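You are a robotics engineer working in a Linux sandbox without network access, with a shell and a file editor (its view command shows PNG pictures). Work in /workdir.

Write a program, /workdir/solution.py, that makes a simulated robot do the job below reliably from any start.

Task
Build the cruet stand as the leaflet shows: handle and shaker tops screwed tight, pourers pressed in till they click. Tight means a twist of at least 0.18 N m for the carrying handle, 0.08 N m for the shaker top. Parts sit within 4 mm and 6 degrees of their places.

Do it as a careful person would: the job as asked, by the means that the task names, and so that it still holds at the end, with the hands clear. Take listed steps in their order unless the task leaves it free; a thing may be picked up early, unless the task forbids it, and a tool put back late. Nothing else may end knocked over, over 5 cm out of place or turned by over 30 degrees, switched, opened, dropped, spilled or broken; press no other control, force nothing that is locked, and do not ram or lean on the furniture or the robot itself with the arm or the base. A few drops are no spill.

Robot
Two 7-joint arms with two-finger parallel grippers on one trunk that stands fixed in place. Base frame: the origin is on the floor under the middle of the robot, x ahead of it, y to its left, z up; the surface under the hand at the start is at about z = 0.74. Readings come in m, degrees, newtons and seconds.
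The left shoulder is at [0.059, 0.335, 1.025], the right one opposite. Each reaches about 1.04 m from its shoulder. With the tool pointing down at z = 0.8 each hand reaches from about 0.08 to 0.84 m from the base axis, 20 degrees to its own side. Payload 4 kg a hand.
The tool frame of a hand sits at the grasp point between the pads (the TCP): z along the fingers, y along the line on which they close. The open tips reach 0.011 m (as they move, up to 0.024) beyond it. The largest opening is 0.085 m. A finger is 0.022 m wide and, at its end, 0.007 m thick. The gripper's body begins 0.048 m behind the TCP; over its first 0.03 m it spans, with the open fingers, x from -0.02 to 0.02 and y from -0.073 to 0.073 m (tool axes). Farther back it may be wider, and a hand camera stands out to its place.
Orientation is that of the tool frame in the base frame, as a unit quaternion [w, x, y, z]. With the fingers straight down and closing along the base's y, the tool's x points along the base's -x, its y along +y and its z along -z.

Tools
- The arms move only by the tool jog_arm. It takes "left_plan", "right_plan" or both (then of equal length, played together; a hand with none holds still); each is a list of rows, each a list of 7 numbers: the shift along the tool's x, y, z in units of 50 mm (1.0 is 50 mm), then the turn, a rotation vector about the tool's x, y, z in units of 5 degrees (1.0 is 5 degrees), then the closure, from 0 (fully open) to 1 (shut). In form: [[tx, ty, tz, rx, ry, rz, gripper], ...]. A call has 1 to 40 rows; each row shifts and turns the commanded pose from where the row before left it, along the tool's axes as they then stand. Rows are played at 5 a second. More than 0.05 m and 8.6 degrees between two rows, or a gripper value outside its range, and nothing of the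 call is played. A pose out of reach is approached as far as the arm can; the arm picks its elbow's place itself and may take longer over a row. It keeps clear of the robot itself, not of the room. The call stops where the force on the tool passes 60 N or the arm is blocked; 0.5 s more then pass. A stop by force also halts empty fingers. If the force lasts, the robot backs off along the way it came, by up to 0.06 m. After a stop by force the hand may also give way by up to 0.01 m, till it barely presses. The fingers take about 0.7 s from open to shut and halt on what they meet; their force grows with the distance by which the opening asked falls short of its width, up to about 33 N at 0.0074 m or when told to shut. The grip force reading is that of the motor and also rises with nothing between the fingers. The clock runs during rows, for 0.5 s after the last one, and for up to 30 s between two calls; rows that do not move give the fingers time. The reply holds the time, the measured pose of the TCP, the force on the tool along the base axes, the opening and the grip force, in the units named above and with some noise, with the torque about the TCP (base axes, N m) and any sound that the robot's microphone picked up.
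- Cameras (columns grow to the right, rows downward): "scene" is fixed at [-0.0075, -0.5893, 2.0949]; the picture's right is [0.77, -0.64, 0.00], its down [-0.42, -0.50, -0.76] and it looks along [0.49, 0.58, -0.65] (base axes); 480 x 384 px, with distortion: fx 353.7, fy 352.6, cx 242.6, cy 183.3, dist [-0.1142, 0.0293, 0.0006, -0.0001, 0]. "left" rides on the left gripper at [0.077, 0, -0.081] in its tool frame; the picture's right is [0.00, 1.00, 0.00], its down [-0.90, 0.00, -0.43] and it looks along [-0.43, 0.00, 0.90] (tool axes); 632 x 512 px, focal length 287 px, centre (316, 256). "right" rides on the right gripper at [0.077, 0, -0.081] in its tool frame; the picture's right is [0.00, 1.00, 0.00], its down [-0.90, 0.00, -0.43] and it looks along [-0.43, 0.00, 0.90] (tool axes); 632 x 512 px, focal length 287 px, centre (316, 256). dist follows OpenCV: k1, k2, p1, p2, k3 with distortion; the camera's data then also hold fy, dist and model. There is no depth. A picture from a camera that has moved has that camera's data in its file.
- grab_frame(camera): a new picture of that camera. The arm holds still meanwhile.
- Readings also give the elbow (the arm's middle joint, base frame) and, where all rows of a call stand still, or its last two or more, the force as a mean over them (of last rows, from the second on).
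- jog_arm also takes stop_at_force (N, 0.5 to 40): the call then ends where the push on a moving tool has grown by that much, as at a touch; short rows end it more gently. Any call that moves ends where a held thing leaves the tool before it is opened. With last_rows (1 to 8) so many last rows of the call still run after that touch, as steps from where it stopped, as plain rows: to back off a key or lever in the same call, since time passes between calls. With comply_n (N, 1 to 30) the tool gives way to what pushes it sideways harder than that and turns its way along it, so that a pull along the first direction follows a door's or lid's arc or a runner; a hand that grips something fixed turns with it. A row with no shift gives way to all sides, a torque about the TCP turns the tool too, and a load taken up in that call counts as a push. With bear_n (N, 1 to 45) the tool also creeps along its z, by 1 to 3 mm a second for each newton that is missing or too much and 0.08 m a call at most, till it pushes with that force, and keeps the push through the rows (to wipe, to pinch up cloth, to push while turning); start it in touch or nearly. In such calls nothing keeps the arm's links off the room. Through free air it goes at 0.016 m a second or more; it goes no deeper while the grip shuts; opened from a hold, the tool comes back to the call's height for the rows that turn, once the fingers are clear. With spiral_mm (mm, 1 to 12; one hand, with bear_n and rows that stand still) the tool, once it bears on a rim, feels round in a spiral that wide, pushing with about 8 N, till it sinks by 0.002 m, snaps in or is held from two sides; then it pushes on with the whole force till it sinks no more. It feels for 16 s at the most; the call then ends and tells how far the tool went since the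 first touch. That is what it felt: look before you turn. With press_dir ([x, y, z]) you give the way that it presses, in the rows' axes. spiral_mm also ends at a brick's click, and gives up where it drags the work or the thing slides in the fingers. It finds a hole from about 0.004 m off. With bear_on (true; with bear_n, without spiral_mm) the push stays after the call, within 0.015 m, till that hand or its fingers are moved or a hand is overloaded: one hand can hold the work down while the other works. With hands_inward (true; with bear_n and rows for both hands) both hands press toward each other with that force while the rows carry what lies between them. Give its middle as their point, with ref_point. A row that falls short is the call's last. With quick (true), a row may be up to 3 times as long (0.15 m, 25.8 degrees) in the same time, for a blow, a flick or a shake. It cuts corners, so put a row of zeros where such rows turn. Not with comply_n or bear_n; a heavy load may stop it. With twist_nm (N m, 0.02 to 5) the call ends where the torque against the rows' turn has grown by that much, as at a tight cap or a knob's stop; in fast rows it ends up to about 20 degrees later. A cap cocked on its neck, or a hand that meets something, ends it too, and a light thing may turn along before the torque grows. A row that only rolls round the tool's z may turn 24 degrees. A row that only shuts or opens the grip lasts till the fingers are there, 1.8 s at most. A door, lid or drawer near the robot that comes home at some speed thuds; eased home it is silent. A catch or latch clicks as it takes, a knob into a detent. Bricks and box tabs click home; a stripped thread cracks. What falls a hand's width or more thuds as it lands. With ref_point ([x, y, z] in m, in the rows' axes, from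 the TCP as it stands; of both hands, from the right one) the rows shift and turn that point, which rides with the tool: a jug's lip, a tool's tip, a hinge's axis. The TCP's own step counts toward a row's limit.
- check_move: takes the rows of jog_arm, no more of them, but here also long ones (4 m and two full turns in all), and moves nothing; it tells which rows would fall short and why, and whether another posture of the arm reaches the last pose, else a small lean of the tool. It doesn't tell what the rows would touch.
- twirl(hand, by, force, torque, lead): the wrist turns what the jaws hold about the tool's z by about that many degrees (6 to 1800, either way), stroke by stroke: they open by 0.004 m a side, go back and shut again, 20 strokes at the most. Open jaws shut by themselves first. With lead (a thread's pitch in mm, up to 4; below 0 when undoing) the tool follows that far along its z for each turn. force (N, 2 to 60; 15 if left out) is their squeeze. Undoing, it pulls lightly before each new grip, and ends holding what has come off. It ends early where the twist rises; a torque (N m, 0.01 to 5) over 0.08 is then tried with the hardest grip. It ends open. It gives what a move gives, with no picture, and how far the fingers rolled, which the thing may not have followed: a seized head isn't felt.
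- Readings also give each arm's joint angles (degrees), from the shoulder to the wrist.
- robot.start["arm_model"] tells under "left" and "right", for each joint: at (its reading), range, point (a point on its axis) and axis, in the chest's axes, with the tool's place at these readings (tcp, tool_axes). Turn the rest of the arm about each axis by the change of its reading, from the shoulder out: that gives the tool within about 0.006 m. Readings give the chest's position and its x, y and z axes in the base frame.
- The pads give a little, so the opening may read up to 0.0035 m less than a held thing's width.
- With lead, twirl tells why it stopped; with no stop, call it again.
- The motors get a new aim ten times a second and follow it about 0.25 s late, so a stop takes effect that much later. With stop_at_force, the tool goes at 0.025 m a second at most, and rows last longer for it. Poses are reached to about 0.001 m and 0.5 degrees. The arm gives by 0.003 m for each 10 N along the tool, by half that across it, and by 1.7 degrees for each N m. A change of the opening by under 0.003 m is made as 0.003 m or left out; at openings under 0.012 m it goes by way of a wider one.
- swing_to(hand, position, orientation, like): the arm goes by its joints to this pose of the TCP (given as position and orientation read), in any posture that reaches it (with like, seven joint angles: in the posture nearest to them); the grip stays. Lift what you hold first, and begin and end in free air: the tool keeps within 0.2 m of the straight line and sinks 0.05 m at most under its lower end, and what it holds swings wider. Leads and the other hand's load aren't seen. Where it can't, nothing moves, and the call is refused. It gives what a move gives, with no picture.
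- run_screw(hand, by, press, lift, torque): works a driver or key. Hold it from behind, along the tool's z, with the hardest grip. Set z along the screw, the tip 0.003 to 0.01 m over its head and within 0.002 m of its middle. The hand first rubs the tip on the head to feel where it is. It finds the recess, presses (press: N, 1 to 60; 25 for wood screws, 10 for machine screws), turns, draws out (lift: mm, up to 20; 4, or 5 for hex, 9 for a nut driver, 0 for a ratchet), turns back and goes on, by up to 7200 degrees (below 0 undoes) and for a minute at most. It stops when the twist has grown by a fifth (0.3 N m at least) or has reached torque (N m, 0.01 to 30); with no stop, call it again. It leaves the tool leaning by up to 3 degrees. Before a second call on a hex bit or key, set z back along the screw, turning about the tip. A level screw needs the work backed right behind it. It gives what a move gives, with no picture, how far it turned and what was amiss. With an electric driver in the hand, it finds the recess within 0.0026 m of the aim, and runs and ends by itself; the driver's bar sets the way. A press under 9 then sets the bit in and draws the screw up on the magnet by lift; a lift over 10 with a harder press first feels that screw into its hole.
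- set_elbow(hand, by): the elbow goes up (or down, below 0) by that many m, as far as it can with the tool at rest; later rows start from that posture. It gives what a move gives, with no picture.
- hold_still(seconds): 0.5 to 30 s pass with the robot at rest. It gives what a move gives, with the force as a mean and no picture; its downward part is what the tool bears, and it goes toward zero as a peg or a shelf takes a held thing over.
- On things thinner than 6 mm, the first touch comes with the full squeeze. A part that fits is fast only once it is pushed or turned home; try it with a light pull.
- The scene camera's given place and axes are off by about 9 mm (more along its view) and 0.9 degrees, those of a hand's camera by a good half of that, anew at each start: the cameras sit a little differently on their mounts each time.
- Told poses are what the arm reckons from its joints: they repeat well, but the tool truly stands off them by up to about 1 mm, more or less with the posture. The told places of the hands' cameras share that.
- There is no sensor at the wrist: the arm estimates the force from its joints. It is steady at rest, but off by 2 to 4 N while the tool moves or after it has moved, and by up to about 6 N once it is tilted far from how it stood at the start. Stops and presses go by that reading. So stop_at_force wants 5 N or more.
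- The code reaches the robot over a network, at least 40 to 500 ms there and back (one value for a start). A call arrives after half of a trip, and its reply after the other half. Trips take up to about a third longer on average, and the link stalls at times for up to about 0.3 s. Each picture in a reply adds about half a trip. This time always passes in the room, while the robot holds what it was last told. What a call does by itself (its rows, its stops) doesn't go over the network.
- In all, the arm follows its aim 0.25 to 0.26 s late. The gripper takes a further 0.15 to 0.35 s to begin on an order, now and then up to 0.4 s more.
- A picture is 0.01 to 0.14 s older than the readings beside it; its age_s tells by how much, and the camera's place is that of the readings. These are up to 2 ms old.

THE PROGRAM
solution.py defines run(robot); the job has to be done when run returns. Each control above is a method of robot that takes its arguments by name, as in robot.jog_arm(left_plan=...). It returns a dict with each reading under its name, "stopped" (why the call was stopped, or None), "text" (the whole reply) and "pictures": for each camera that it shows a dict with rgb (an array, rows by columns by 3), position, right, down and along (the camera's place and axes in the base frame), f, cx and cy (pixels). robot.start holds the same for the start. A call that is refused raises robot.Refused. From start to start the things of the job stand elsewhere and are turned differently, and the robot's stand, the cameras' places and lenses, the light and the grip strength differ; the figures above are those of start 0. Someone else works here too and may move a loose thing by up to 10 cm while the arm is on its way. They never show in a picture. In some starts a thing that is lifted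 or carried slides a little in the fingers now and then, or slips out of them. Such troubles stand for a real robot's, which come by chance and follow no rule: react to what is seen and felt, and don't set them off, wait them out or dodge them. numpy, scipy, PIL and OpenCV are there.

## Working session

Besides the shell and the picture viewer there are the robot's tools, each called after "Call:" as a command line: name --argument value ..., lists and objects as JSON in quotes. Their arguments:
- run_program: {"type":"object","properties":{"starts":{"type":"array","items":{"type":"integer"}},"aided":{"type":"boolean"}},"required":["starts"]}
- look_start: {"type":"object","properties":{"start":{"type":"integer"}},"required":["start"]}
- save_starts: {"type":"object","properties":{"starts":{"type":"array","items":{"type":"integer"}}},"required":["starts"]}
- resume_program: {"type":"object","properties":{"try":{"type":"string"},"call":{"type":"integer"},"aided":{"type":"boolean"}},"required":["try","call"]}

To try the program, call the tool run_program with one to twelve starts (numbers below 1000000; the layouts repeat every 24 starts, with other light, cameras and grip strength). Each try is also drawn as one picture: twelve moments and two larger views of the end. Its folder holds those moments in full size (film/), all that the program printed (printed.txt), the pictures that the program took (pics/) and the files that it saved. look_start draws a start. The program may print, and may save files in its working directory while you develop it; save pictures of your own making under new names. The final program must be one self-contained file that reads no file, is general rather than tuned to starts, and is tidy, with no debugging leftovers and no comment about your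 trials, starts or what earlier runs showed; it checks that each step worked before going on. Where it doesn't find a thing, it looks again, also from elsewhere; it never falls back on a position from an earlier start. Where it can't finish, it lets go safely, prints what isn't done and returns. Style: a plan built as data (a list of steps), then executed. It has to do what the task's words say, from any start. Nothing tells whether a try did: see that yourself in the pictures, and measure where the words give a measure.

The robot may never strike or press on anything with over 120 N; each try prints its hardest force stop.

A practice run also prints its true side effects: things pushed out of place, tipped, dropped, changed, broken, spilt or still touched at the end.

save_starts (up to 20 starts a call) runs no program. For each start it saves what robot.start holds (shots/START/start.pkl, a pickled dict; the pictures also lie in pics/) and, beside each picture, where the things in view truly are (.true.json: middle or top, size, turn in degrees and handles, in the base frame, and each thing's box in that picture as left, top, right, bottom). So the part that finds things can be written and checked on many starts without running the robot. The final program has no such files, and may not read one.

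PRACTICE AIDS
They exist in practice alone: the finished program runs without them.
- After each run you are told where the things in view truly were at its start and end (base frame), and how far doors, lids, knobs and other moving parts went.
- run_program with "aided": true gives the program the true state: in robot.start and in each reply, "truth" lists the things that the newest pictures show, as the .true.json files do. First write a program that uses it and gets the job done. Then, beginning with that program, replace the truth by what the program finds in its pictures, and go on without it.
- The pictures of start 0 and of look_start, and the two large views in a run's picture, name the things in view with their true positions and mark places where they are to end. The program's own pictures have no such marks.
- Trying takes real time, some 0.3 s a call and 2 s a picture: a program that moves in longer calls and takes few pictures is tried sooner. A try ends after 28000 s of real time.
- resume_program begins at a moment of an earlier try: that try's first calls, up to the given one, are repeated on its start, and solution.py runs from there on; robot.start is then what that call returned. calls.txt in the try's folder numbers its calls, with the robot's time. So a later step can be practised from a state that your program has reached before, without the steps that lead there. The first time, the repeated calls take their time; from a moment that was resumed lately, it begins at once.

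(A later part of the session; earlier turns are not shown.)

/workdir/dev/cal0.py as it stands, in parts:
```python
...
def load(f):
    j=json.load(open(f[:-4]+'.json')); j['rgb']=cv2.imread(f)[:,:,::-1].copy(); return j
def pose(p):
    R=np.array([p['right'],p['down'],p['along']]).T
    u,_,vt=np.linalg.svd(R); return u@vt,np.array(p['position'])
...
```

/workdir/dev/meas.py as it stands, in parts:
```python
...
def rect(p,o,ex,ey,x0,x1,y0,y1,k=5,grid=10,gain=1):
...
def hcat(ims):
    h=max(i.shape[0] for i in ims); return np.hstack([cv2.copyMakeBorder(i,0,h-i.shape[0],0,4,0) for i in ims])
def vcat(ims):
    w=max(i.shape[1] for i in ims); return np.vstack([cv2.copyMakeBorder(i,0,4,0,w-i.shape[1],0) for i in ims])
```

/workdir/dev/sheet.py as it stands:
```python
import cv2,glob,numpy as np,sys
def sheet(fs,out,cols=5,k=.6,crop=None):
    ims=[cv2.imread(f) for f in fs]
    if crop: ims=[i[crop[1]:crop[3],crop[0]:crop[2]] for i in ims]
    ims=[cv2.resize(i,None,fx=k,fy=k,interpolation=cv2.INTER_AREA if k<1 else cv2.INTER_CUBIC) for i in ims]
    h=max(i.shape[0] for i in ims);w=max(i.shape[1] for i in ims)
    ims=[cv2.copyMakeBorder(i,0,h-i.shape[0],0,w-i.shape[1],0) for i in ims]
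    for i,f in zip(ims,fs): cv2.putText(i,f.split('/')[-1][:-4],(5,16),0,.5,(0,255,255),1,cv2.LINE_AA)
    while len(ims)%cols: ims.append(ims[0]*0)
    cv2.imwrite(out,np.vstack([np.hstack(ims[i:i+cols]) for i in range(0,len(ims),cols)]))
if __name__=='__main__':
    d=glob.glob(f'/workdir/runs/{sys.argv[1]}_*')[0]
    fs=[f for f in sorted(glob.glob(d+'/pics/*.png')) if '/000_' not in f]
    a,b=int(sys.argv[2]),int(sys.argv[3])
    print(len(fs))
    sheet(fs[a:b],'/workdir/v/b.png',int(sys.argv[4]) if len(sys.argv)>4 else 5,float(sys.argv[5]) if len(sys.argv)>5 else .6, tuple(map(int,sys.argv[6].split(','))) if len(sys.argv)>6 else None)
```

Call:
run_program --starts '[12,13,14,15,16,17,18,19,20,21,22,23]' --aided true

```text
start 12: the program ran to its end; ended at 77 s after 34 calls; force stops 0; side effects: none; picture: runs/016_start12/film.png
truly, at the start (base frame, m): cruet stand middle [0.65, -0.02, 0.774], turned -91.0 degrees; holed rail middle [0.645, 0.23, 0.774], turned -90.0 degrees; green oil cruet middle [0.895, -0.348, 0.762], turned -94.0 degrees; brown vinegar cruet middle [0.778, -0.205, 0.806], turned -90.0 degrees; white salt shaker middle [0.7, -0.315, 0.783], turned -90.0 degrees; black pepper shaker middle [0.719, -0.191, 0.783], turned -129.0 degrees; blue toothpick pot middle [0.677, -0.248, 0.783], turned -123.0 degrees; carrying handle middle [0.743, 0.201, 0.772], turned -107.0 degrees; pourer middle [0.755, 0.29, 0.772], turned -90.0 degrees; pourer middle [0.559, 0.104, 0.75], turned 58.0 degrees; shaker top middle [0.649, -0.166, 0.758], turned 134.0 degrees; shaker top middle [0.64, -0.301, 0.758], turned 175.0 degrees; red drying board middle [0.7, 0.23, 0.756], turned -90.0 degrees; white cruet board middle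 [0.7, -0.25, 0.745], turned -90.0 degrees; blue saucer middle [0.62, -0.6, 0.758], turned -90.0 degrees; glass holder middle [0.74, -0.597, 0.775], turned -90.0 degrees
truly, at the end (base frame, m): cruet stand middle [0.65, -0.02, 0.774], turned -91.0 degrees; holed rail middle [0.645, 0.23, 0.774], turned -90.0 degrees; green oil cruet middle [0.895, -0.348, 0.762], turned -94.0 degrees; brown vinegar cruet middle [0.778, -0.205, 0.806], turned -90.0 degrees; white salt shaker middle [0.7, -0.315, 0.783], turned -90.0 degrees; black pepper shaker middle [0.719, -0.191, 0.783], turned -129.0 degrees; blue toothpick pot middle [0.677, -0.248, 0.783], turned -123.0 degrees; carrying handle middle [0.743, 0.201, 0.772], turned -107.0 degrees; pourer middle [0.755, 0.29, 0.772], turned -90.0 degrees; pourer middle [0.559, 0.104, 0.75], turned 58.0 degrees; shaker top middle [0.649, -0.166, 0.758], turned 134.0 degrees; shaker top middle [0.64, -0.301, 0.758], turned 175.0 degrees; white cruet board middle [0.7, -0.25, 0.745], turned -90.0 degrees; glass holder middle [0.74, -0.597, 0.775], turned -90.0 degrees; blue saucer middle [0.62, -0.6, 0.758], turned -90.0 degrees; white serving board middle [0.715, -0.6, 0.745], turned -90.0 degrees

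start 13: the program ran to its end; ended at 70 s after 34 calls; force stops 0; side effects: none; picture: runs/016_start13/film.png
truly, at the start (base frame, m): cruet stand middle [0.592, -0.029, 0.774], turned 108.0 degrees; holed rail middle [0.595, 0.23, 0.774], turned -90.0 degrees; green oil cruet middle [0.757, -0.284, 0.806], turned 32.0 degrees; brown vinegar cruet middle [0.767, -0.156, 0.806], turned -64.0 degrees; white salt shaker middle [0.662, -0.32, 0.783], turned 65.0 degrees; black pepper shaker middle [0.682, -0.175, 0.783], turned -149.0 degrees; blue toothpick pot middle [0.624, -0.228, 0.783], turned -148.0 degrees; carrying handle middle [0.686, 0.258, 0.772], turned -100.0 degrees; pourer middle [0.638, 0.119, 0.75], turned 83.0 degrees; pourer middle [0.7, 0.122, 0.75], turned 65.0 degrees; shaker top middle [0.567, -0.198, 0.758], turned 117.0 degrees; shaker top middle [0.591, -0.295, 0.758], turned -8.0 degrees; white cruet board middle [0.648, -0.252, 0.745], turned -91.0 degrees; red drying board middle [0.65, 0.23, 0.756], turned -90.0 degrees
truly, at the end (base frame, m): cruet stand middle [0.592, -0.029, 0.774], turned 108.0 degrees; holed rail middle [0.595, 0.23, 0.774], turned -90.0 degrees; green oil cruet middle [0.757, -0.284, 0.806], turned 32.0 degrees; brown vinegar cruet middle [0.767, -0.156, 0.806], turned -64.0 degrees; white salt shaker middle [0.662, -0.32, 0.783], turned 65.0 degrees; black pepper shaker middle [0.682, -0.175, 0.783], turned -149.0 degrees; blue toothpick pot middle [0.624, -0.228, 0.783], turned -148.0 degrees; carrying handle middle [0.686, 0.258, 0.772], turned -100.0 degrees; pourer middle [0.638, 0.119, 0.75], turned 83.0 degrees; pourer middle [0.7, 0.122, 0.75], turned 65.0 degrees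; shaker top middle [0.567, -0.198, 0.758], turned 117.0 degrees; shaker top middle [0.591, -0.295, 0.758], turned -8.0 degrees; white cruet board middle [0.648, -0.252, 0.745], turned -91.0 degrees; glass holder middle [0.69, -0.597, 0.775], turned -90.0 degrees; blue saucer middle [0.57, -0.6, 0.758], turned -90.0 degrees; white serving board middle [0.665, -0.6, 0.745], turned -90.0 degrees

start 14: the program ran to its end; ended at 79 s after 34 calls; force stops 0; side effects: none; picture: runs/016_start14/film.png
truly, at the start (base frame, m): cruet stand middle [0.69, -0.066, 0.774], turned -138.0 degrees; holed rail middle [0.595, 0.18, 0.774], turned -90.0 degrees; green oil cruet middle [0.74, -0.367, 0.806], turned 46.0 degrees; brown vinegar cruet middle [0.829, -0.326, 0.762], turned 89.0 degrees; white salt shaker middle [0.639, -0.387, 0.783], turned 56.0 degrees; black pepper shaker middle [0.617, -0.206, 0.783], turned 160.0 degrees; blue toothpick pot middle [0.602, -0.281, 0.783], turned 140.0 degrees; carrying handle middle [0.761, 0.07, 0.754], turned -58.0 degrees; pourer middle [0.641, 0.075, 0.75], turned 90.0 degrees; pourer middle [0.705, 0.18, 0.772], turned -90.0 degrees; shaker top middle [0.556, -0.22, 0.758], turned 55.0 degrees; shaker top middle [0.555, -0.341, 0.758], turned -89.0 degrees; red drying board middle [0.65, 0.18, 0.756], turned -90.0 degrees; white cruet board middle [0.63, -0.3, 0.745], turned -89.0 degrees; cruet stand leaflet middle [0.918, 0.025, 0.873], turned -92.0 degrees
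truly, at the end (base frame, m): cruet stand middle [0.69, -0.066, 0.774], turned -138.0 degrees; holed rail middle [0.595, 0.18, 0.774], turned -90.0 degrees; green oil cruet middle [0.74, -0.367, 0.806], turned 46.0 degrees; brown vinegar cruet middle [0.829, -0.326, 0.762], turned 89.0 degrees; white salt shaker middle [0.639, -0.387, 0.783], turned 56.0 degrees; black pepper shaker middle [0.617, -0.206, 0.783], turned 160.0 degrees; blue toothpick pot middle [0.602, -0.281, 0.783], turned 140.0 degrees; carrying handle middle [0.761, 0.07, 0.754], turned -58.0 degrees; pourer middle [0.641, 0.075, 0.75], turned 90.0 degrees; pourer middle [0.705, 0.18, 0.772], turned -90.0 degrees; shaker top middle [0.556, -0.22, 0.758], turned 55.0 degrees; shaker top middle [0.555, -0.341, 0.758], turned -89.0 degrees; white cruet board middle [0.63, -0.3, 0.745], turned -89.0 degrees; glass holder middle [0.69, -0.647, 0.775], turned -90.0 degrees; cruet stand leaflet middle [0.918, 0.025, 0.873], turned -92.0 degrees; blue saucer middle [0.57, -0.65, 0.758], turned -90.0 degrees

start 15: the program ran to its end; ended at 78 s after 34 calls; force stops 0; side effects: none; picture: runs/016_start15/film.png
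truly, at the start (base frame, m): cruet stand middle [0.598, 0.038, 0.774], turned -23.0 degrees; holed rail middle [0.545, 0.28, 0.774], turned -90.0 degrees; green oil cruet middle [0.797, -0.274, 0.762], turned 96.0 degrees; brown vinegar cruet middle [0.678, -0.155, 0.806], turned -90.0 degrees; white salt shaker middle [0.568, -0.294, 0.783], turned 134.0 degrees; black pepper shaker middle [0.618, -0.112, 0.783], turned 5.0 degrees; blue toothpick pot middle [0.638, -0.229, 0.783], turned 1.0 degrees; carrying handle middle [0.651, 0.256, 0.772], turned 69.0 degrees; pourer middle [0.655, 0.34, 0.772], turned -90.0 degrees; pourer middle [0.521, 0.168, 0.75], turned 88.0 degrees; shaker top middle [0.582, -0.226, 0.758], turned -62.0 degrees; shaker top middle [0.513, -0.223, 0.758], turned 169.0 degrees; white cruet board middle [0.6, -0.2, 0.745], turned -90.0 degrees; red drying board middle [0.6, 0.28, 0.756], turned -90.0 degrees; blue saucer middle [0.52, -0.55, 0.758], turned -90.0 degrees; glass holder middle [0.64, -0.547, 0.775], turned -90.0 degrees
truly, at the end (base frame, m): cruet stand middle [0.598, 0.038, 0.774], turned -23.0 degrees; holed rail middle [0.545, 0.28, 0.774], turned -90.0 degrees; green oil cruet middle [0.797, -0.274, 0.762], turned 96.0 degrees; brown vinegar cruet middle [0.678, -0.155, 0.806], turned -90.0 degrees; white salt shaker middle [0.568, -0.294, 0.783], turned 134.0 degrees; black pepper shaker middle [0.618, -0.112, 0.783], turned 5.0 degrees; blue toothpick pot middle [0.638, -0.229, 0.783], turned 1.0 degrees; carrying handle middle [0.651, 0.256, 0.772], turned 69.0 degrees; pourer middle [0.655, 0.34, 0.772], turned -90.0 degrees; pourer middle [0.521, 0.168, 0.75], turned 88.0 degrees; shaker top middle [0.582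, -0.226, 0.758], turned -62.0 degrees; shaker top middle [0.513, -0.223, 0.758], turned 169.0 degrees; white cruet board middle [0.6, -0.2, 0.745], turned -90.0 degrees; glass holder middle [0.64, -0.547, 0.775], turned -90.0 degrees; white serving board middle [0.615, -0.55, 0.745], turned -90.0 degrees; blue saucer middle [0.52, -0.55, 0.758], turned -90.0 degrees

start 16: the program ran to its end; ended at 72 s after 34 calls; force stops 0; side effects: none; picture: runs/016_start16/film.png
truly, at the start (base frame, m): cruet stand middle [0.549, -0.033, 0.774], turned -1.0 degrees; holed rail middle [0.545, 0.23, 0.774], turned -90.0 degrees; green oil cruet middle [0.674, -0.322, 0.806], turned 25.0 degrees; brown vinegar cruet middle [0.693, -0.22, 0.806], turned -68.0 degrees; white salt shaker middle [0.6, -0.315, 0.783], turned -90.0 degrees; black pepper shaker middle [0.627, -0.203, 0.783], turned -117.0 degrees; blue toothpick pot middle [0.508, -0.151, 0.783], turned -179.0 degrees; carrying handle middle [0.678, 0.179, 0.772], turned 150.0 degrees; pourer middle [0.655, 0.29, 0.772], turned -90.0 degrees; pourer middle [0.679, 0.116, 0.75], turned -100.0 degrees; shaker top middle [0.563, -0.21, 0.758], turned -42.0 degrees; shaker top middle [0.541, -0.308, 0.758], turned 92.0 degrees; red drying board middle [0.6, 0.23, 0.756], turned -90.0 degrees; white cruet board middle [0.6, -0.25, 0.745], turned -90.0 degrees; cruet stand leaflet middle [0.865, 0.037, 0.873], turned -92.0 degrees; blue saucer middle [0.52, -0.6, 0.758], turned -90.0 degrees
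truly, at the end (base frame, m): cruet stand middle [0.549, -0.033, 0.774], turned -1.0 degrees; holed rail middle [0.545, 0.23, 0.774], turned -90.0 degrees; green oil cruet middle [0.674, -0.322, 0.806], turned 25.0 degrees; brown vinegar cruet middle [0.693, -0.22, 0.806], turned -68.0 degrees; white salt shaker middle [0.6, -0.315, 0.783], turned -90.0 degrees; black pepper shaker middle [0.627, -0.203, 0.783], turned -117.0 degrees; blue toothpick pot middle [0.508, -0.151, 0.783], turned -179.0 degrees; carrying handle middle [0.678, 0.179, 0.772], turned 150.0 degrees; pourer middle [0.655, 0.29, 0.772], turned -90.0 degrees; pourer middle [0.679, 0.116, 0.75], turned -100.0 degrees; shaker top middle [0.563, -0.21, 0.758], turned -42.0 degrees; shaker top middle [0.541, -0.308, 0.758], turned 92.0 degrees; white cruet board middle [0.6, -0.25, 0.745], turned -90.0 degrees; glass holder middle [0.64, -0.597, 0.775], turned -90.0 degrees; white serving board middle [0.615, -0.6, 0.745], turned -90.0 degrees; blue saucer middle [0.52, -0.6, 0.758], turned -90.0 degrees

start 17: the program ran to its end; ended at 70 s after 34 calls; force stops 0; side effects: none; picture: runs/016_start17/film.png
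truly, at the start (base frame, m): cruet stand middle [0.642, -0.062, 0.774], turned -142.0 degrees; holed rail middle [0.545, 0.18, 0.774], turned -90.0 degrees; green oil cruet middle [0.703, -0.334, 0.806], turned 161.0 degrees; brown vinegar cruet middle [0.684, -0.217, 0.806], turned -117.0 degrees; white salt shaker middle [0.636, -0.446, 0.756], turned -179.0 degrees; black pepper shaker middle [0.562, -0.347, 0.783], turned 32.0 degrees; blue toothpick pot middle [0.519, -0.277, 0.783], turned 43.0 degrees; carrying handle middle [0.683, 0.133, 0.772], turned -59.0 degrees; pourer middle [0.655, 0.24, 0.772], turned -90.0 degrees; pourer middle [0.673, 0.068, 0.75], turned 63.0 degrees; shaker top middle [0.514, -0.21, 0.758], turned 156.0 degrees; shaker top middle [0.622, -0.33, 0.758], turned 171.0 degrees; white cruet board middle [0.6, -0.3, 0.745], turned -90.0 degrees; red drying board middle [0.6, 0.18, 0.756], turned -90.0 degrees; blue saucer middle [0.52, -0.65, 0.758], turned -90.0 degrees; glass holder middle [0.64, -0.647, 0.775], turned -90.0 degrees
truly, at the end (base frame, m): cruet stand middle [0.642, -0.062, 0.774], turned -142.0 degrees; holed rail middle [0.545, 0.18, 0.774], turned -90.0 degrees; green oil cruet middle [0.703, -0.334, 0.806], turned 161.0 degrees; brown vinegar cruet middle [0.684, -0.217, 0.806], turned -117.0 degrees; white salt shaker middle [0.636, -0.446, 0.756], turned -179.0 degrees; black pepper shaker middle [0.562, -0.347, 0.783], turned 32.0 degrees; blue toothpick pot middle [0.519, -0.277, 0.783], turned 43.0 degrees; carrying handle middle [0.683, 0.133, 0.772], turned -59.0 degrees; pourer middle [0.655, 0.24, 0.772], turned -90.0 degrees; pourer middle [0.673, 0.068, 0.75], turned 63.0 degrees; shaker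 top middle [0.514, -0.21, 0.758], turned 156.0 degrees; shaker top middle [0.622, -0.33, 0.758], turned 171.0 degrees; white cruet board middle [0.6, -0.3, 0.745], turned -90.0 degrees; glass holder middle [0.64, -0.647, 0.775], turned -90.0 degrees; cruet stand leaflet middle [0.859, 0.051, 0.873], turned -89.0 degrees

start 18: the program ran to its end; ended at 70 s after 34 calls; force stops 0; side effects: none; picture: runs/016_start18/film.png
truly, at the start (base frame, m): cruet stand middle [0.665, 0.053, 0.774], turned -51.0 degrees; holed rail middle [0.595, 0.28, 0.774], turned -90.0 degrees; green oil cruet middle [0.823, -0.369, 0.762], turned -176.0 degrees; brown vinegar cruet middle [0.766, -0.143, 0.806], turned 47.0 degrees; white salt shaker middle [0.667, -0.281, 0.783], turned -61.0 degrees; black pepper shaker middle [0.65, -0.135, 0.783], turned -90.0 degrees; blue toothpick pot middle [0.571, -0.18, 0.783], turned 128.0 degrees; carrying handle middle [0.717, 0.185, 0.764], turned -88.0 degrees; pourer middle [0.705, 0.28, 0.772], turned -90.0 degrees; shaker top middle [0.557, -0.12, 0.758], turned -41.0 degrees; shaker top middle [0.575, -0.24, 0.758], turned -90.0 degrees; red drying board middle [0.65, 0.28, 0.756], turned -90.0 degrees; white cruet board middle [0.65, -0.2, 0.745], turned -90.0 degrees; cruet stand leaflet middle [0.914, 0.147, 0.873], turned -93.0 degrees
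truly, at the end (base frame, m): cruet stand middle [0.665, 0.053, 0.774], turned -51.0 degrees; holed rail middle [0.595, 0.28, 0.774], turned -90.0 degrees; green oil cruet middle [0.823, -0.369, 0.762], turned -176.0 degrees; brown vinegar cruet middle [0.766, -0.143, 0.806], turned 47.0 degrees; white salt shaker middle [0.667, -0.281, 0.783], turned -61.0 degrees; black pepper shaker middle [0.65, -0.135, 0.783], turned -90.0 degrees; blue toothpick pot middle [0.571, -0.18, 0.783], turned 128.0 degrees; carrying handle middle [0.717, 0.185, 0.764], turned -88.0 degrees; pourer middle [0.705, 0.34, 0.772], turned -90.0 degrees; pourer middle [0.705, 0.28, 0.772], turned -90.0 degrees; shaker top middle [0.557, -0.12, 0.758], turned -41.0 degrees; shaker top middle [0.575, -0.24, 0.758], turned -90.0 degrees; white cruet board middle [0.65, -0.2, 0.745], turned -90.0 degrees; white serving board middle [0.665, -0.55, 0.745], turned -90.0 degrees; tall coffee glass middle [0.785, -0.57, 0.806], turned -90.0 degrees

start 19: the program ran to its end; ended at 71 s after 34 calls; force stops 0; side effects: none; picture: runs/016_start19/film.png
truly, at the start (base frame, m): cruet stand middle [0.64, 0.037, 0.774], turned -78.0 degrees; holed rail middle [0.607, 0.284, 0.774], turned -89.0 degrees; green oil cruet middle [0.652, -0.272, 0.806], turned -143.0 degrees; brown vinegar cruet middle [0.759, -0.118, 0.806], turned 173.0 degrees; white salt shaker middle [0.724, -0.352, 0.756], turned 179.0 degrees; black pepper shaker middle [0.657, -0.192, 0.783], turned 124.0 degrees; blue toothpick pot middle [0.576, -0.102, 0.783], turned 105.0 degrees; carrying handle middle [0.741, 0.232, 0.772], turned -129.0 degrees; pourer middle [0.716, 0.345, 0.772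], turned -89.0 degrees; pourer middle [0.717, 0.285, 0.772], turned -89.0 degrees; shaker top middle [0.653, -0.128, 0.758], turned 96.0 degrees; shaker top middle [0.583, -0.249, 0.758], turned 178.0 degrees; white cruet board middle [0.65, -0.2, 0.745], turned -90.0 degrees; red drying board middle [0.662, 0.284, 0.756], turned -89.0 degrees
truly, at the end (base frame, m): cruet stand middle [0.64, 0.037, 0.774], turned -78.0 degrees; holed rail middle [0.607, 0.284, 0.774], turned -89.0 degrees; green oil cruet middle [0.652, -0.272, 0.806], turned -143.0 degrees; brown vinegar cruet middle [0.759, -0.118, 0.806], turned 173.0 degrees; white salt shaker middle [0.724, -0.352, 0.756], turned 179.0 degrees; black pepper shaker middle [0.657, -0.192, 0.783], turned 124.0 degrees; blue toothpick pot middle [0.576, -0.102, 0.783], turned 105.0 degrees; carrying handle middle [0.741, 0.232, 0.772], turned -129.0 degrees; pourer middle [0.716, 0.345, 0.772], turned -89.0 degrees; pourer middle [0.717, 0.285, 0.772], turned -89.0 degrees; shaker top middle [0.653, -0.128, 0.758], turned 96.0 degrees; shaker top middle [0.583, -0.249, 0.758], turned 178.0 degrees; white cruet board middle [0.65, -0.2, 0.745], turned -90.0 degrees; glass holder middle [0.69, -0.547, 0.775], turned -90.0 degrees; blue saucer middle [0.57, -0.55, 0.758], turned -90.0 degrees; white serving board middle [0.665, -0.55, 0.745], turned -90.0 degrees

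start 20: the program ran to its end; ended at 78 s after 34 calls; force stops 0; side effects: none; picture: runs/016_start20/film.png
truly, at the start (base frame, m): cruet stand middle [0.608, 0.068, 0.774], turned 95.0 degrees; holed rail middle [0.588, 0.323, 0.774], turned -90.0 degrees; green oil cruet middle [0.728, -0.195, 0.806], turned -90.0 degrees; brown vinegar cruet middle [0.751, -0.08, 0.806], turned -167.0 degrees; white salt shaker middle [0.766, -0.302, 0.756], turned -3.0 degrees; black pepper shaker middle [0.681, -0.115, 0.783], turned 123.0 degrees; blue toothpick pot middle [0.618, -0.161, 0.783], turned -121.0 degrees; carrying handle middle [0.728, 0.256, 0.766], turned -41.0 degrees; pourer middle [0.697, 0.384, 0.772], turned -90.0 degrees; pourer middle [0.762, 0.147, 0.75], turned -56.0 degrees; shaker top middle [0.556, -0.058, 0.758], turned -135.0 degrees; shaker top middle [0.561, -0.208, 0.758], turned -124.0 degrees; white cruet board middle [0.65, -0.15, 0.745], turned -90.0 degrees; blue saucer middle [0.57, -0.5, 0.758], turned -90.0 degrees; red drying board middle [0.643, 0.324, 0.756], turned -90.0 degrees; glass holder middle [0.69, -0.497, 0.775], turned -90.0 degrees
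truly, at the end (base frame, m): cruet stand middle [0.608, 0.068, 0.774], turned 95.0 degrees; holed rail middle [0.588, 0.323, 0.774], turned -90.0 degrees; green oil cruet middle [0.728, -0.195, 0.806], turned -90.0 degrees; brown vinegar cruet middle [0.751, -0.08, 0.806], turned -167.0 degrees; white salt shaker middle [0.766, -0.302, 0.756], turned -3.0 degrees; black pepper shaker middle [0.681, -0.115, 0.783], turned 123.0 degrees; blue toothpick pot middle [0.618, -0.161, 0.783], turned -121.0 degrees; carrying handle middle [0.728, 0.256, 0.766], turned -41.0 degrees; pourer middle [0.697, 0.384, 0.772], turned -90.0 degrees; pourer middle [0.762, 0.147, 0.75], turned -56.0 degrees; shaker top middle [0.556, -0.058, 0.758], turned -135.0 degrees; shaker top middle [0.561, -0.208, 0.758], turned -124.0 degrees; white cruet board middle [0.65, -0.15, 0.745], turned -90.0 degrees; glass holder middle [0.69, -0.497, 0.775], turned -90.0 degrees; blue saucer middle [0.57, -0.5, 0.758], turned -90.0 degrees; white serving board middle [0.665, -0.5, 0.745], turned -90.0 degrees

start 21: the program ran to its end; ended at 73 s after 34 calls; force stops 0; side effects: none; picture: runs/016_start21/film.png
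truly, at the start (base frame, m): cruet stand middle [0.567, -0.022, 0.774], turned 33.0 degrees; holed rail middle [0.595, 0.23, 0.774], turned -90.0 degrees; green oil cruet middle [0.739, -0.341, 0.806], turned -86.0 degrees; brown vinegar cruet middle [0.736, -0.188, 0.806], turned -55.0 degrees; white salt shaker middle [0.636, -0.345, 0.783], turned -120.0 degrees; black pepper shaker middle [0.719, -0.277, 0.783], turned 129.0 degrees; blue toothpick pot middle [0.65, -0.25, 0.783], turned -90.0 degrees; carrying handle middle [0.691, 0.194, 0.772], turned -98.0 degrees; pourer middle [0.705, 0.29, 0.772], turned -90.0 degrees; pourer middle [0.586, 0.117, 0.75], turned -106.0 degrees; shaker top middle [0.567, -0.159, 0.758], turned -125.0 degrees; shaker top middle [0.575, -0.29, 0.758], turned -90.0 degrees; white cruet board middle [0.65, -0.25, 0.745], turned -90.0 degrees; red drying board middle [0.65, 0.23, 0.756], turned -90.0 degrees
truly, at the end (base frame, m): cruet stand middle [0.567, -0.022, 0.774], turned 33.0 degrees; holed rail middle [0.595, 0.23, 0.774], turned -90.0 degrees; green oil cruet middle [0.739, -0.341, 0.806], turned -86.0 degrees; brown vinegar cruet middle [0.736, -0.188, 0.806], turned -55.0 degrees; white salt shaker middle [0.636, -0.345, 0.783], turned -120.0 degrees; black pepper shaker middle [0.719, -0.277, 0.783], turned 129.0 degrees; blue toothpick pot middle [0.65, -0.25, 0.783], turned -90.0 degrees; carrying handle middle [0.691, 0.194, 0.772], turned -98.0 degrees; pourer middle [0.705, 0.29, 0.772], turned -90.0 degrees; pourer middle [0.586, 0.117, 0.75], turned -106.0 degrees; shaker top middle [0.567, -0.159, 0.758], turned -125.0 degrees; shaker top middle [0.575, -0.29, 0.758], turned -90.0 degrees; white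 cruet board middle [0.65, -0.25, 0.745], turned -90.0 degrees; glass holder middle [0.69, -0.597, 0.775], turned -90.0 degrees; blue saucer middle [0.57, -0.6, 0.758], turned -90.0 degrees; white serving board middle [0.665, -0.6, 0.745], turned -90.0 degrees

start 22: the program ran to its end; ended at 68 s after 34 calls; force stops 0; side effects: none; picture: runs/016_start22/film.png
truly, at the start (base frame, m): cruet stand middle [0.719, 0.105, 0.774], turned -78.0 degrees; holed rail middle [0.647, 0.328, 0.774], turned -97.0 degrees; green oil cruet middle [0.89, -0.3, 0.762], turned -90.0 degrees; brown vinegar cruet middle [0.896, -0.06, 0.762], turned 89.0 degrees; white salt shaker middle [0.7, -0.215, 0.783], turned -90.0 degrees; black pepper shaker middle [0.72, -0.081, 0.783], turned 11.0 degrees; blue toothpick pot middle [0.61, -0.083, 0.783], turned 54.0 degrees; carrying handle middle [0.754, 0.273, 0.772], turned 141.0 degrees; pourer middle [0.764, 0.373, 0.772], turned -97.0 degrees; pourer middle [0.756, 0.314, 0.772], turned -97.0 degrees; shaker top middle [0.638, -0.133, 0.758], turned -179.0 degrees; shaker top middle [0.756, -0.201, 0.758], turned 98.0 degrees; white cruet board middle [0.7, -0.15, 0.745], turned -90.0 degrees; red drying board middle [0.702, 0.321, 0.756], turned -97.0 degrees; blue saucer middle [0.62, -0.5, 0.758], turned -90.0 degrees
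truly, at the end (base frame, m): cruet stand middle [0.719, 0.105, 0.774], turned -78.0 degrees; holed rail middle [0.647, 0.328, 0.774], turned -97.0 degrees; green oil cruet middle [0.89, -0.3, 0.762], turned -90.0 degrees; brown vinegar cruet middle [0.896, -0.06, 0.762], turned 89.0 degrees; white salt shaker middle [0.7, -0.215, 0.783], turned -90.0 degrees; black pepper shaker middle [0.72, -0.081, 0.783], turned 11.0 degrees; blue toothpick pot middle [0.61, -0.083, 0.783], turned 54.0 degrees; carrying handle middle [0.754, 0.273, 0.772], turned 141.0 degrees; pourer middle [0.764, 0.373, 0.772], turned -97.0 degrees; pourer middle [0.756, 0.314, 0.772], turned -97.0 degrees; shaker top middle [0.638, -0.133, 0.758], turned -179.0 degrees; shaker top middle [0.756, -0.201, 0.758], turned 98.0 degrees; white cruet board middle [0.7, -0.15, 0.745], turned -90.0 degrees; blue saucer middle [0.62, -0.5, 0.758], turned -90.0 degrees; glass holder middle [0.74, -0.497, 0.775], turned -90.0 degrees; white serving board middle [0.715, -0.5, 0.745], turned -90.0 degrees

start 23: the program ran to its end; ended at 72 s after 34 calls; force stops 0; side effects: none; picture: runs/016_start23/film.png
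truly, at the start (base frame, m): cruet stand middle [0.675, 0.067, 0.774], turned 180.0 degrees; holed rail middle [0.595, 0.28, 0.774], turned -90.0 degrees; green oil cruet middle [0.844, -0.266, 0.762], turned 93.0 degrees; brown vinegar cruet middle [0.763, -0.169, 0.806], turned -40.0 degrees; white salt shaker middle [0.552, -0.178, 0.783], turned 68.0 degrees; black pepper shaker middle [0.687, -0.143, 0.783], turned -136.0 degrees; blue toothpick pot middle [0.65, -0.2, 0.783], turned -90.0 degrees; carrying handle middle [0.705, 0.22, 0.821], turned -90.0 degrees; pourer middle [0.73, 0.165, 0.75], turned 66.0 degrees; pourer middle [0.705, 0.28, 0.772], turned -90.0 degrees; shaker top middle [0.604, -0.188, 0.758], turned -18.0 degrees; shaker top middle [0.575, -0.24, 0.758], turned -90.0 degrees; white cruet board middle [0.65, -0.2, 0.745], turned -90.0 degrees; red drying board middle [0.65, 0.28, 0.756], turned -90.0 degrees
truly, at the end (base frame, m): cruet stand middle [0.675, 0.067, 0.774], turned 180.0 degrees; holed rail middle [0.595, 0.28, 0.774], turned -90.0 degrees; green oil cruet middle [0.844, -0.266, 0.762], turned 93.0 degrees; brown vinegar cruet middle [0.763, -0.169, 0.806], turned -40.0 degrees; white salt shaker middle [0.552, -0.178, 0.783], turned 68.0 degrees; black pepper shaker middle [0.687, -0.143, 0.783], turned -136.0 degrees; blue toothpick pot middle [0.65, -0.2, 0.783], turned -90.0 degrees; carrying handle middle [0.705, 0.22, 0.821], turned -90.0 degrees; pourer middle [0.73, 0.165, 0.75], turned 66.0 degrees; pourer middle [0.705, 0.28, 0.772], turned -90.0 degrees; shaker top middle [0.604, -0.188, 0.758], turned -18.0 degrees; shaker top middle [0.575, -0.24, 0.758], turned -90.0 degrees; white cruet board middle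 [0.65, -0.2, 0.745], turned -90.0 degrees; glass holder middle [0.69, -0.547, 0.775], turned -90.0 degrees; blue saucer middle [0.57, -0.55, 0.758], turned -90.0 degrees; white serving board middle [0.665, -0.55, 0.745], turned -90.0 degrees
```

```bash
cd /workdir; cat runs/01[56]_start*/printed.txt | head; python3 -c "
import sys,glob; sys.path.insert(0,'dev')
from sheet import sheet
fs=[sorted(glob.glob(glob.glob(f'runs/01[56]_start{s}')[0]+'/pics/*right.png'))[2] for s in range(24)]
sheet(fs,'v/b.png',6,.52,(0,0,632,420))
"
```

```text
(no output)
```

View /workdir/v/b.png

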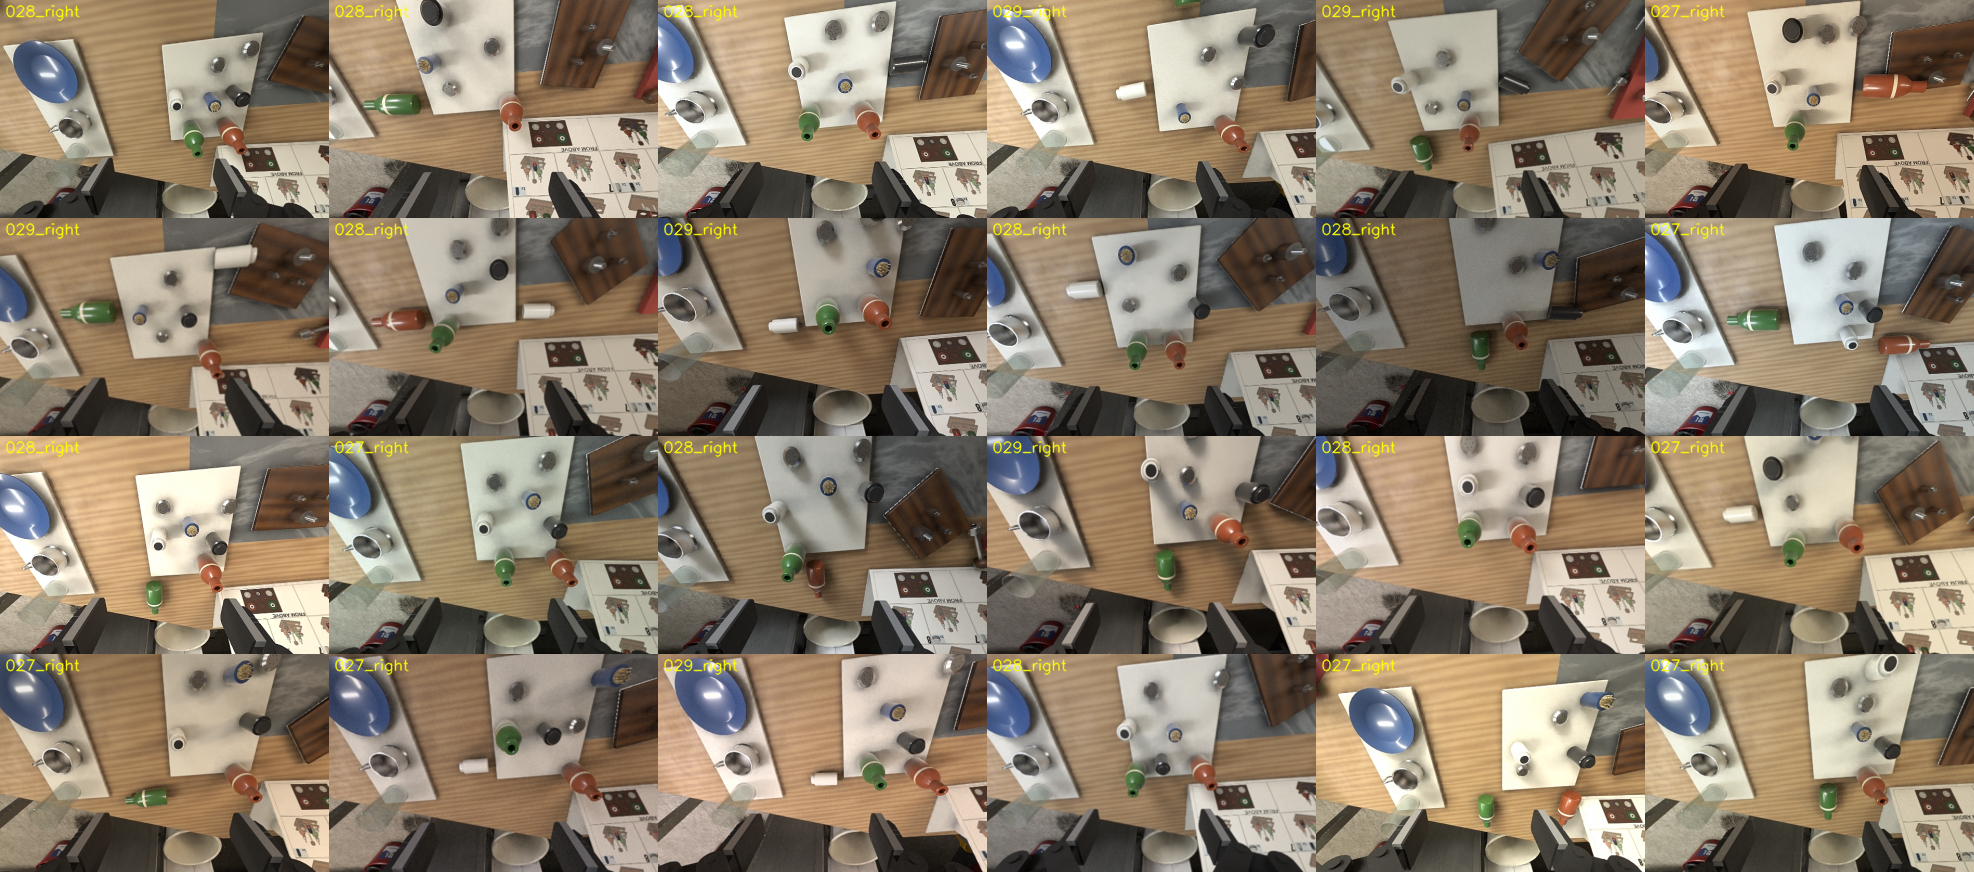

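```bash
cd /workdir; cat > dev/data.py <<'EOF'
import sys,glob,json,pickle
sys.path.insert(0,'/workdir/dev')
from meas import *
def survey(s):
    d=glob.glob(f'/workdir/runs/01[56]_start{s}')[0]
    D=pickle.load(open(d+'/survey.pkl','rb'))
    fs=[f for f in sorted(glob.glob(d+'/pics/*.png')) if '/000_' not in f]
    for v,f in zip(D['views'],fs): v['pic']['rgb']=cv2.imread(f)[:,:,::-1].copy()
    T={}
    for t in D['truth']:
        l=T.setdefault(t['name'],[])
        if all(np.linalg.norm(np.array(t['centre'])-u['centre'])>.005 for u in l): l.append(t)
    return D['views'],T
EOF
python3 - <<'EOF'
import sys; sys.path.insert(0,'dev')
from data import *
ims=[]
for s in range(24):
    V,T=survey(s); c=np.array(T['red drying board'][0]['centre'])+[0.02,-0.06,0]
    p=V[6]['pic'] if c[1]<0.1 else V[7]['pic']
    p['R'],p['C']=pose(p)
    ims.append(rect(p,[c[0],c[1],.76],[0,-1,0],[1,0,0],-130,130,-140,150,k=1.25,grid=1000))
cv2.imwrite('v/b.png',vcat([hcat(ims[i:i+6]) for i in range(0,24,6)]))
EOF
```

```text
(no output)
```

View /workdir/v/b.png

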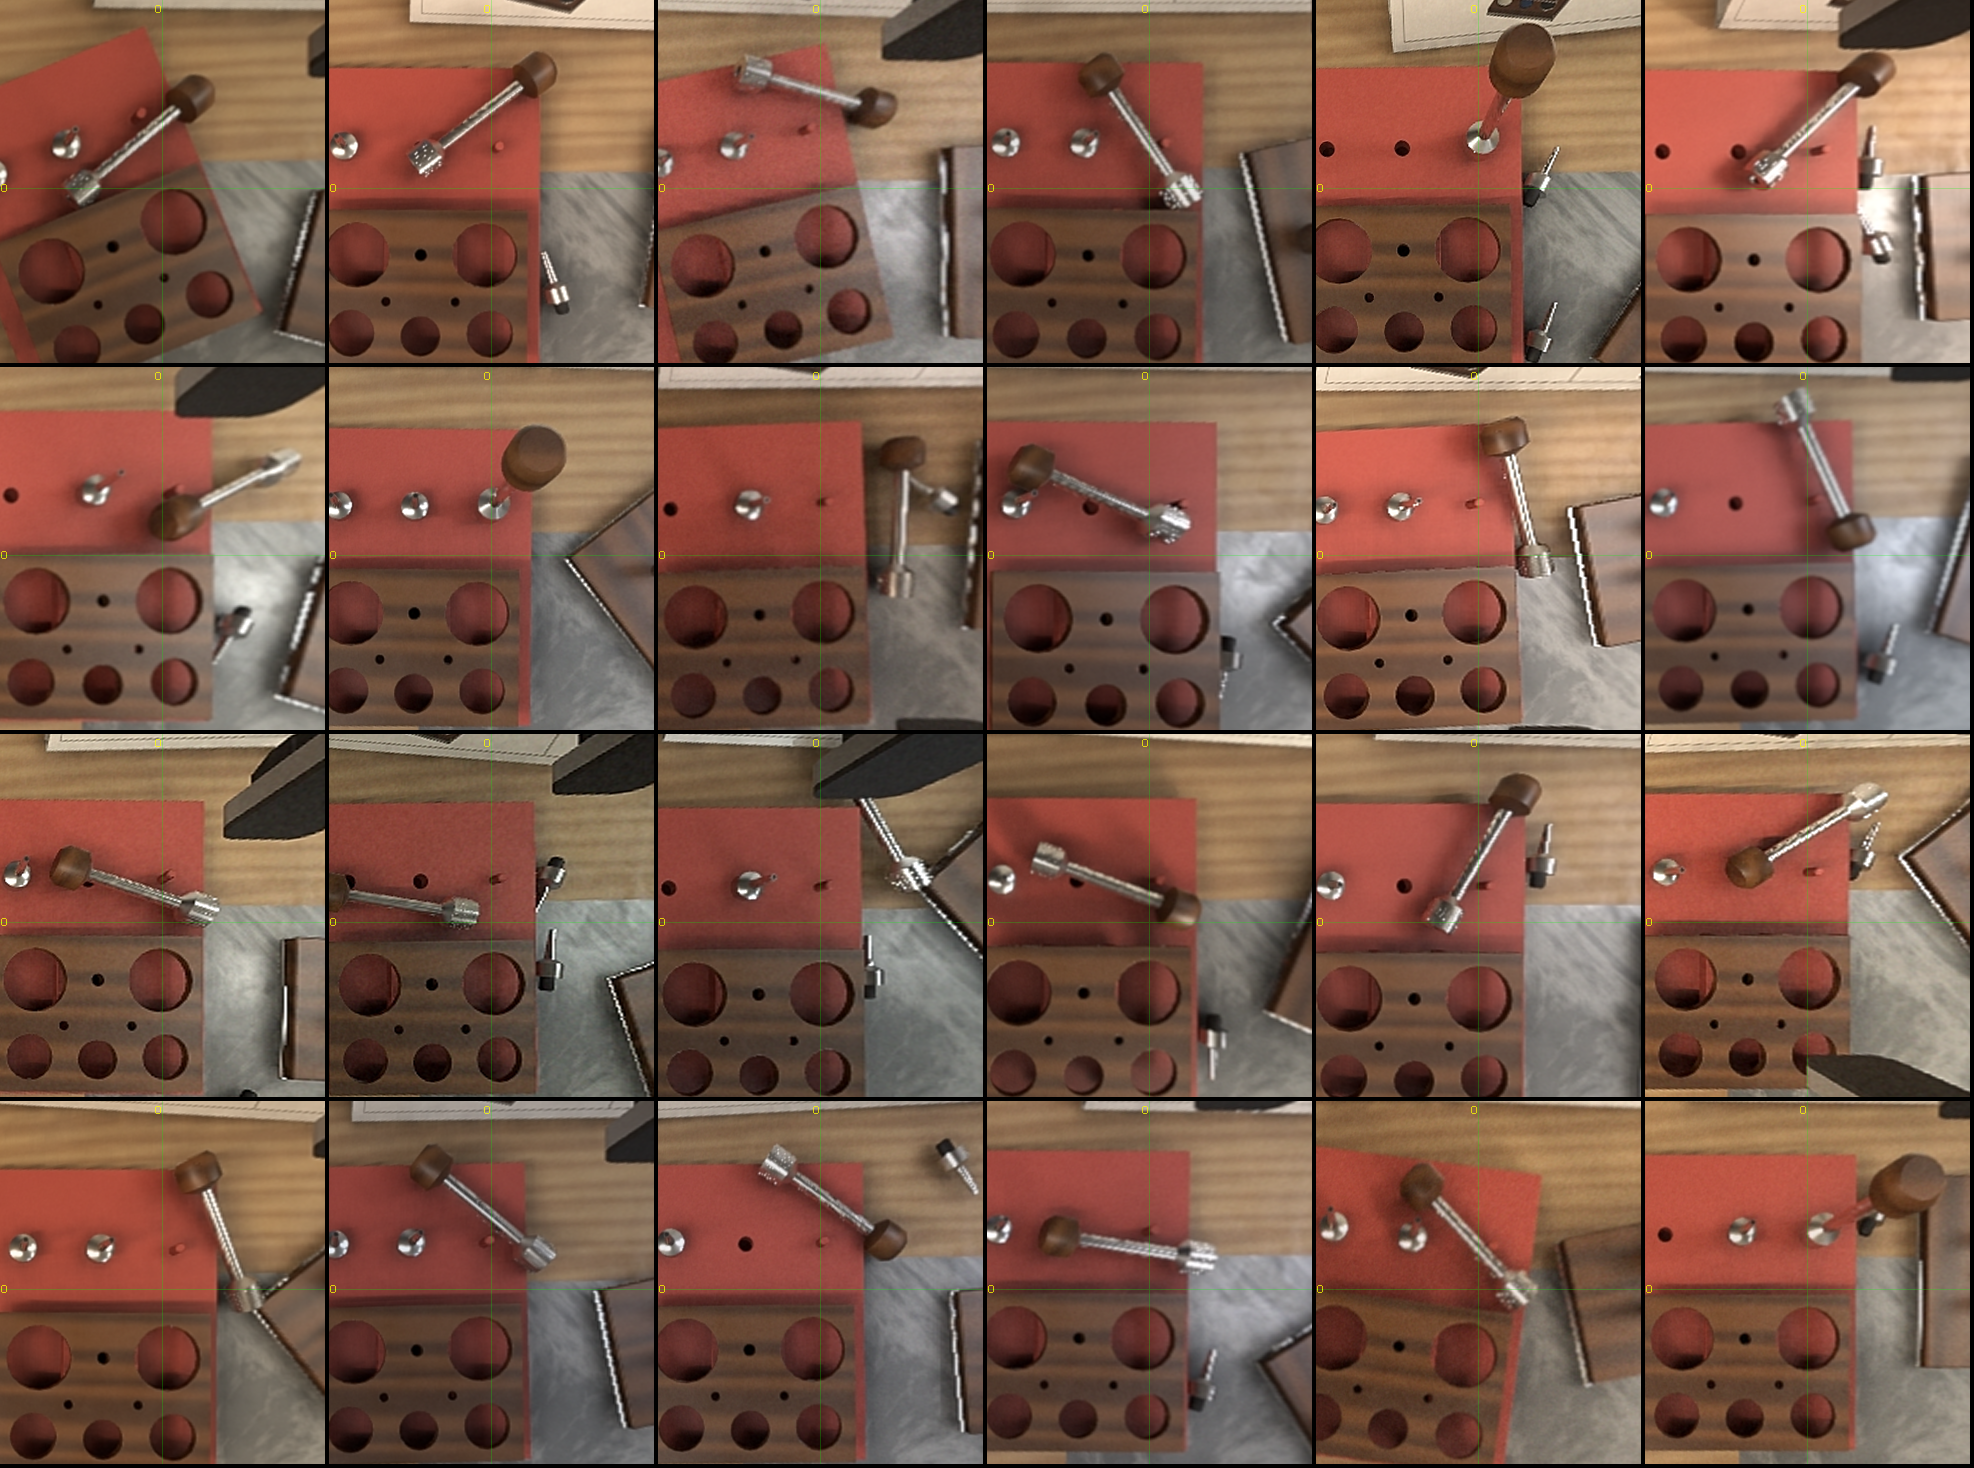

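```bash
mkdir -p /workdir/src; cd /workdir; cat > dev/c1.py <<'EOF'
import sys; sys.path.insert(0,'/workdir/dev')
from data import *
TABLE=.74
def matches(pics):
    sift=cv2.SIFT_create(1200,contrastThreshold=0.01,enable_precise_upscale=True)
    F=[]
    for p in pics:
        g=cv2.cvtColor(p['rgb'],cv2.COLOR_RGB2GRAY)
        R,C=pose(p)
        u,v=np.meshgrid(np.arange(632)+.5,np.arange(512)+.5)
        d=np.dstack([(u-p['cx'])/p['f'],(v-p['cy'])/p['f'],np.ones_like(u)])@R.T
        X=C+d*((TABLE-C[2])/d[...,2])[...,None]
        m=((d[...,2]<-.5)&(X[...,0]>.22)&(X[...,0]<.8)&(abs(X[...,1])<.6)).astype(np.uint8)
        m[315:,:215]=0; m[315:,415:]=0; m[430:]=0
        k,dd=sift.detectAndCompute(g,m)
        uv=np.array([q.pt for q in k])+0.5
        F.append((np.c_[(uv-[p['cx'],p['cy']])/p['f'],np.ones(len(uv))],dd))
    bf=cv2.BFMatcher(); I=[];J=[];A=[];B=[]
    for i in range(len(pics)):
        for j in range(i):
            for a,b in bf.knnMatch(F[i][1],F[j][1],2):
                if a.distance<0.75*b.distance: I.append(i);J.append(j);A.append(F[i][0][a.queryIdx]);B.append(F[j][0][a.trainIdx])
    return [np.array(x) for x in(I,J,A,B)]
def solve(pics,M,freez=False):
    I,J,A,B=M
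    P=[pose(p) for p in pics];Rs=np.array([p[0] for p in P]);Cs=np.array([p[1] for p in P])
    def res(x):
        R=Rs@Rot.from_rotvec(x[:3]).as_matrix();C=Cs+Rs@x[3:6]; z=TABLE+(x[6] if freez else 0)
        a=np.einsum('nij,nj->ni',R[I],A);b=np.einsum('nij,nj->ni',R[J],B)
        return ((C[I]+a*((z-C[I,2])/a[:,2])[:,None])-(C[J]+b*((z-C[J,2])/b[:,2])[:,None]))[:,:2]*1000
    x=np.zeros(7 if freez else 6)
    for th in (50,15,5,2.5):
        ok=np.linalg.norm(res(x),axis=1)<th
        x=least_squares(lambda x:res(x)[ok].ravel(),x,loss='cauchy',f_scale=th/5,x_scale=.01).x
    return x,ok.sum(),np.median(np.linalg.norm(res(x)[ok],axis=1))
out={}
for s in range(24):
    V,T=survey(s)
    for h in('left','right'):
        pics=[v['pic'] for v in V if v['side']==h]
        t=time.time();M=matches(pics);x,n,e=solve(pics,M);t=time.time()-t
        y,_,e2=solve(pics,M,True)
        out[s,h]=x
        fing=[round(float(p['rgb'][440:480,20:80].mean())) for p in pics]
        if s<12: print(s,h[0],len(M[0]),n,round(e,2),round(e2,2),np.degrees(x[:3]).round(2),(x[3:]*1e3).round(1),'d',((y[3:6]-x[3:])*1e3).round(1),round(y[6]*1e3,1),round(t,1))
pickle.dump(out,open('dev/cal.pkl','wb'))
print(np.std(list(out.values()),0),np.mean(list(out.values()),0))
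EOF
python3 dev/c1.py
```

```text
0 l 1770 1021 0.58 0.57 [ 0.11 -0.04  0.45] [ 2.8 -3.4 11.6] d [-0.   0.6 -1.2] 1.4 0.9
0 r 1755 1005 0.65 0.66 [ 0.06  0.   -0.44] [ 0.1  1.  -9.9] d [ 0.   0.2 -0.3] 0.4 0.9
1 l 1265 556 0.65 0.64 [ 0.82  0.32 -0.17] [3.4 0.2 1.6] d [-0.   0.6 -1.3] 1.4 0.8
1 r 1312 585 0.94 0.9 [0.59 0.4  0.19] [-0.8 -5.3  3.3] d [ 0.   1.9 -3.8] 4.3 0.8
2 l 796 276 0.83 0.83 [-0.36 -0.02 -0.27] [ 2.6 -1.8  1.4] d [ 0.1  4.5 -8.9] 10.0 0.8
2 r 1831 1105 0.57 0.58 [-0.07  0.37  0.17] [3.1 0.1 1.9] d [ 0.   0.4 -0.8] 0.9 0.8
3 l 1135 477 0.78 0.77 [ 0.22 -0.11 -0.11] [ 2.2 -4.5  8.2] d [ 0.   0.5 -1. ] 1.1 0.8
3 r 1087 408 0.93 0.92 [ 0.37  0.11 -0.4 ] [ 4.1 -0.2 -7.7] d [ 0.   0.5 -1. ] 1.1 0.8
4 l 1234 550 0.62 0.62 [0.34 0.03 0.56] [1.6 0.4 4.8] d [-0.   0.8 -1.7] 1.9 0.8
4 r 1099 547 0.77 0.77 [-0.05  0.34 -0.07] [ 8.3 -7.5 -3. ] d [-0.  0. -0.] 0.0 0.7
5 l 1273 636 0.49 0.48 [-0.1   0.4   0.09] [ 3.5 -5.6  4.8] d [ 0.   1.6 -3.3] 3.7 0.7
5 r 1808 1132 0.59 0.58 [-0.02  0.07 -0.65] [ 2.9 -1.6  2.8] d [ 0.   0.4 -0.8] 1.0 0.8
6 l 1900 1125 0.5 0.5 [ 0.11 -0.63 -0.23] [-3.9  0.4 13.3] d [-0.   0.3 -0.7] 0.8 0.7
6 r 1221 553 0.93 0.9 [ 0.14 -0.33 -0.19] [-1.1  3.4 10.4] d [ 0.   1.1 -2.3] 2.6 0.8
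7 l 1297 474 0.6 0.6 [-0.4  -0.12 -0.43] [-1.3  1.6 -1. ] d [ 0.   0.2 -0.3] 0.4 0.8
7 r 1198 589 0.85 0.86 [-0.26 -0.15 -0.37] [ 2.1 -0.3  1.1] d [ 0.  -0.1  0.3] -0.3 0.8
8 l 1118 302 0.87 0.87 [ 0.07 -0.18 -0.31] [-4.3 -1.8  0.7] d [-0.   2.5 -5.1] 5.7 0.8
8 r 1296 623 0.82 0.81 [ 0.11 -0.39  0.14] [-0.8 -2.3  7.7] d [-0.  -0.5  1. ] -1.1 0.8
9 l 1421 748 0.51 0.51 [ 0.51  0.7  -0.18] [-3.4 -6.9 15.8] d [-0.   0.4 -0.9] 1.0 0.8
9 r 1561 917 0.54 0.53 [0.36 0.39 0.09] [-2.6 -5.1 -5.2] d [ 0.   1.4 -2.9] 3.3 0.8
10 l 1792 1051 0.56 0.57 [-0.11  0.03 -0.01] [-3.9  1.8  0.6] d [ 0.  -0.6  1.1] -1.3 0.9
10 r 707 202 1.1 1.1 [-0.24 -0.37  0.12] [-5.7 -1.  -5. ] d [ 0.   1.1 -2.1] 2.4 0.8
11 l 1774 951 0.54 0.53 [ 0.08 -0.4  -0.06] [-3.9 -2.9 -2.2] d [ 0.   1.  -2.1] 2.4 0.8
11 r 1760 807 0.77 0.77 [0.03 0.19 0.41] [-2.9 -2.9  8.4] d [-0.  -0.9  1.7] -1.9 0.8
[0.0048 0.0062 0.0053 0.0037 0.0029 0.0064] [ 0.0014 -0.001  -0.0012  0.0004 -0.001   0.0017]
```

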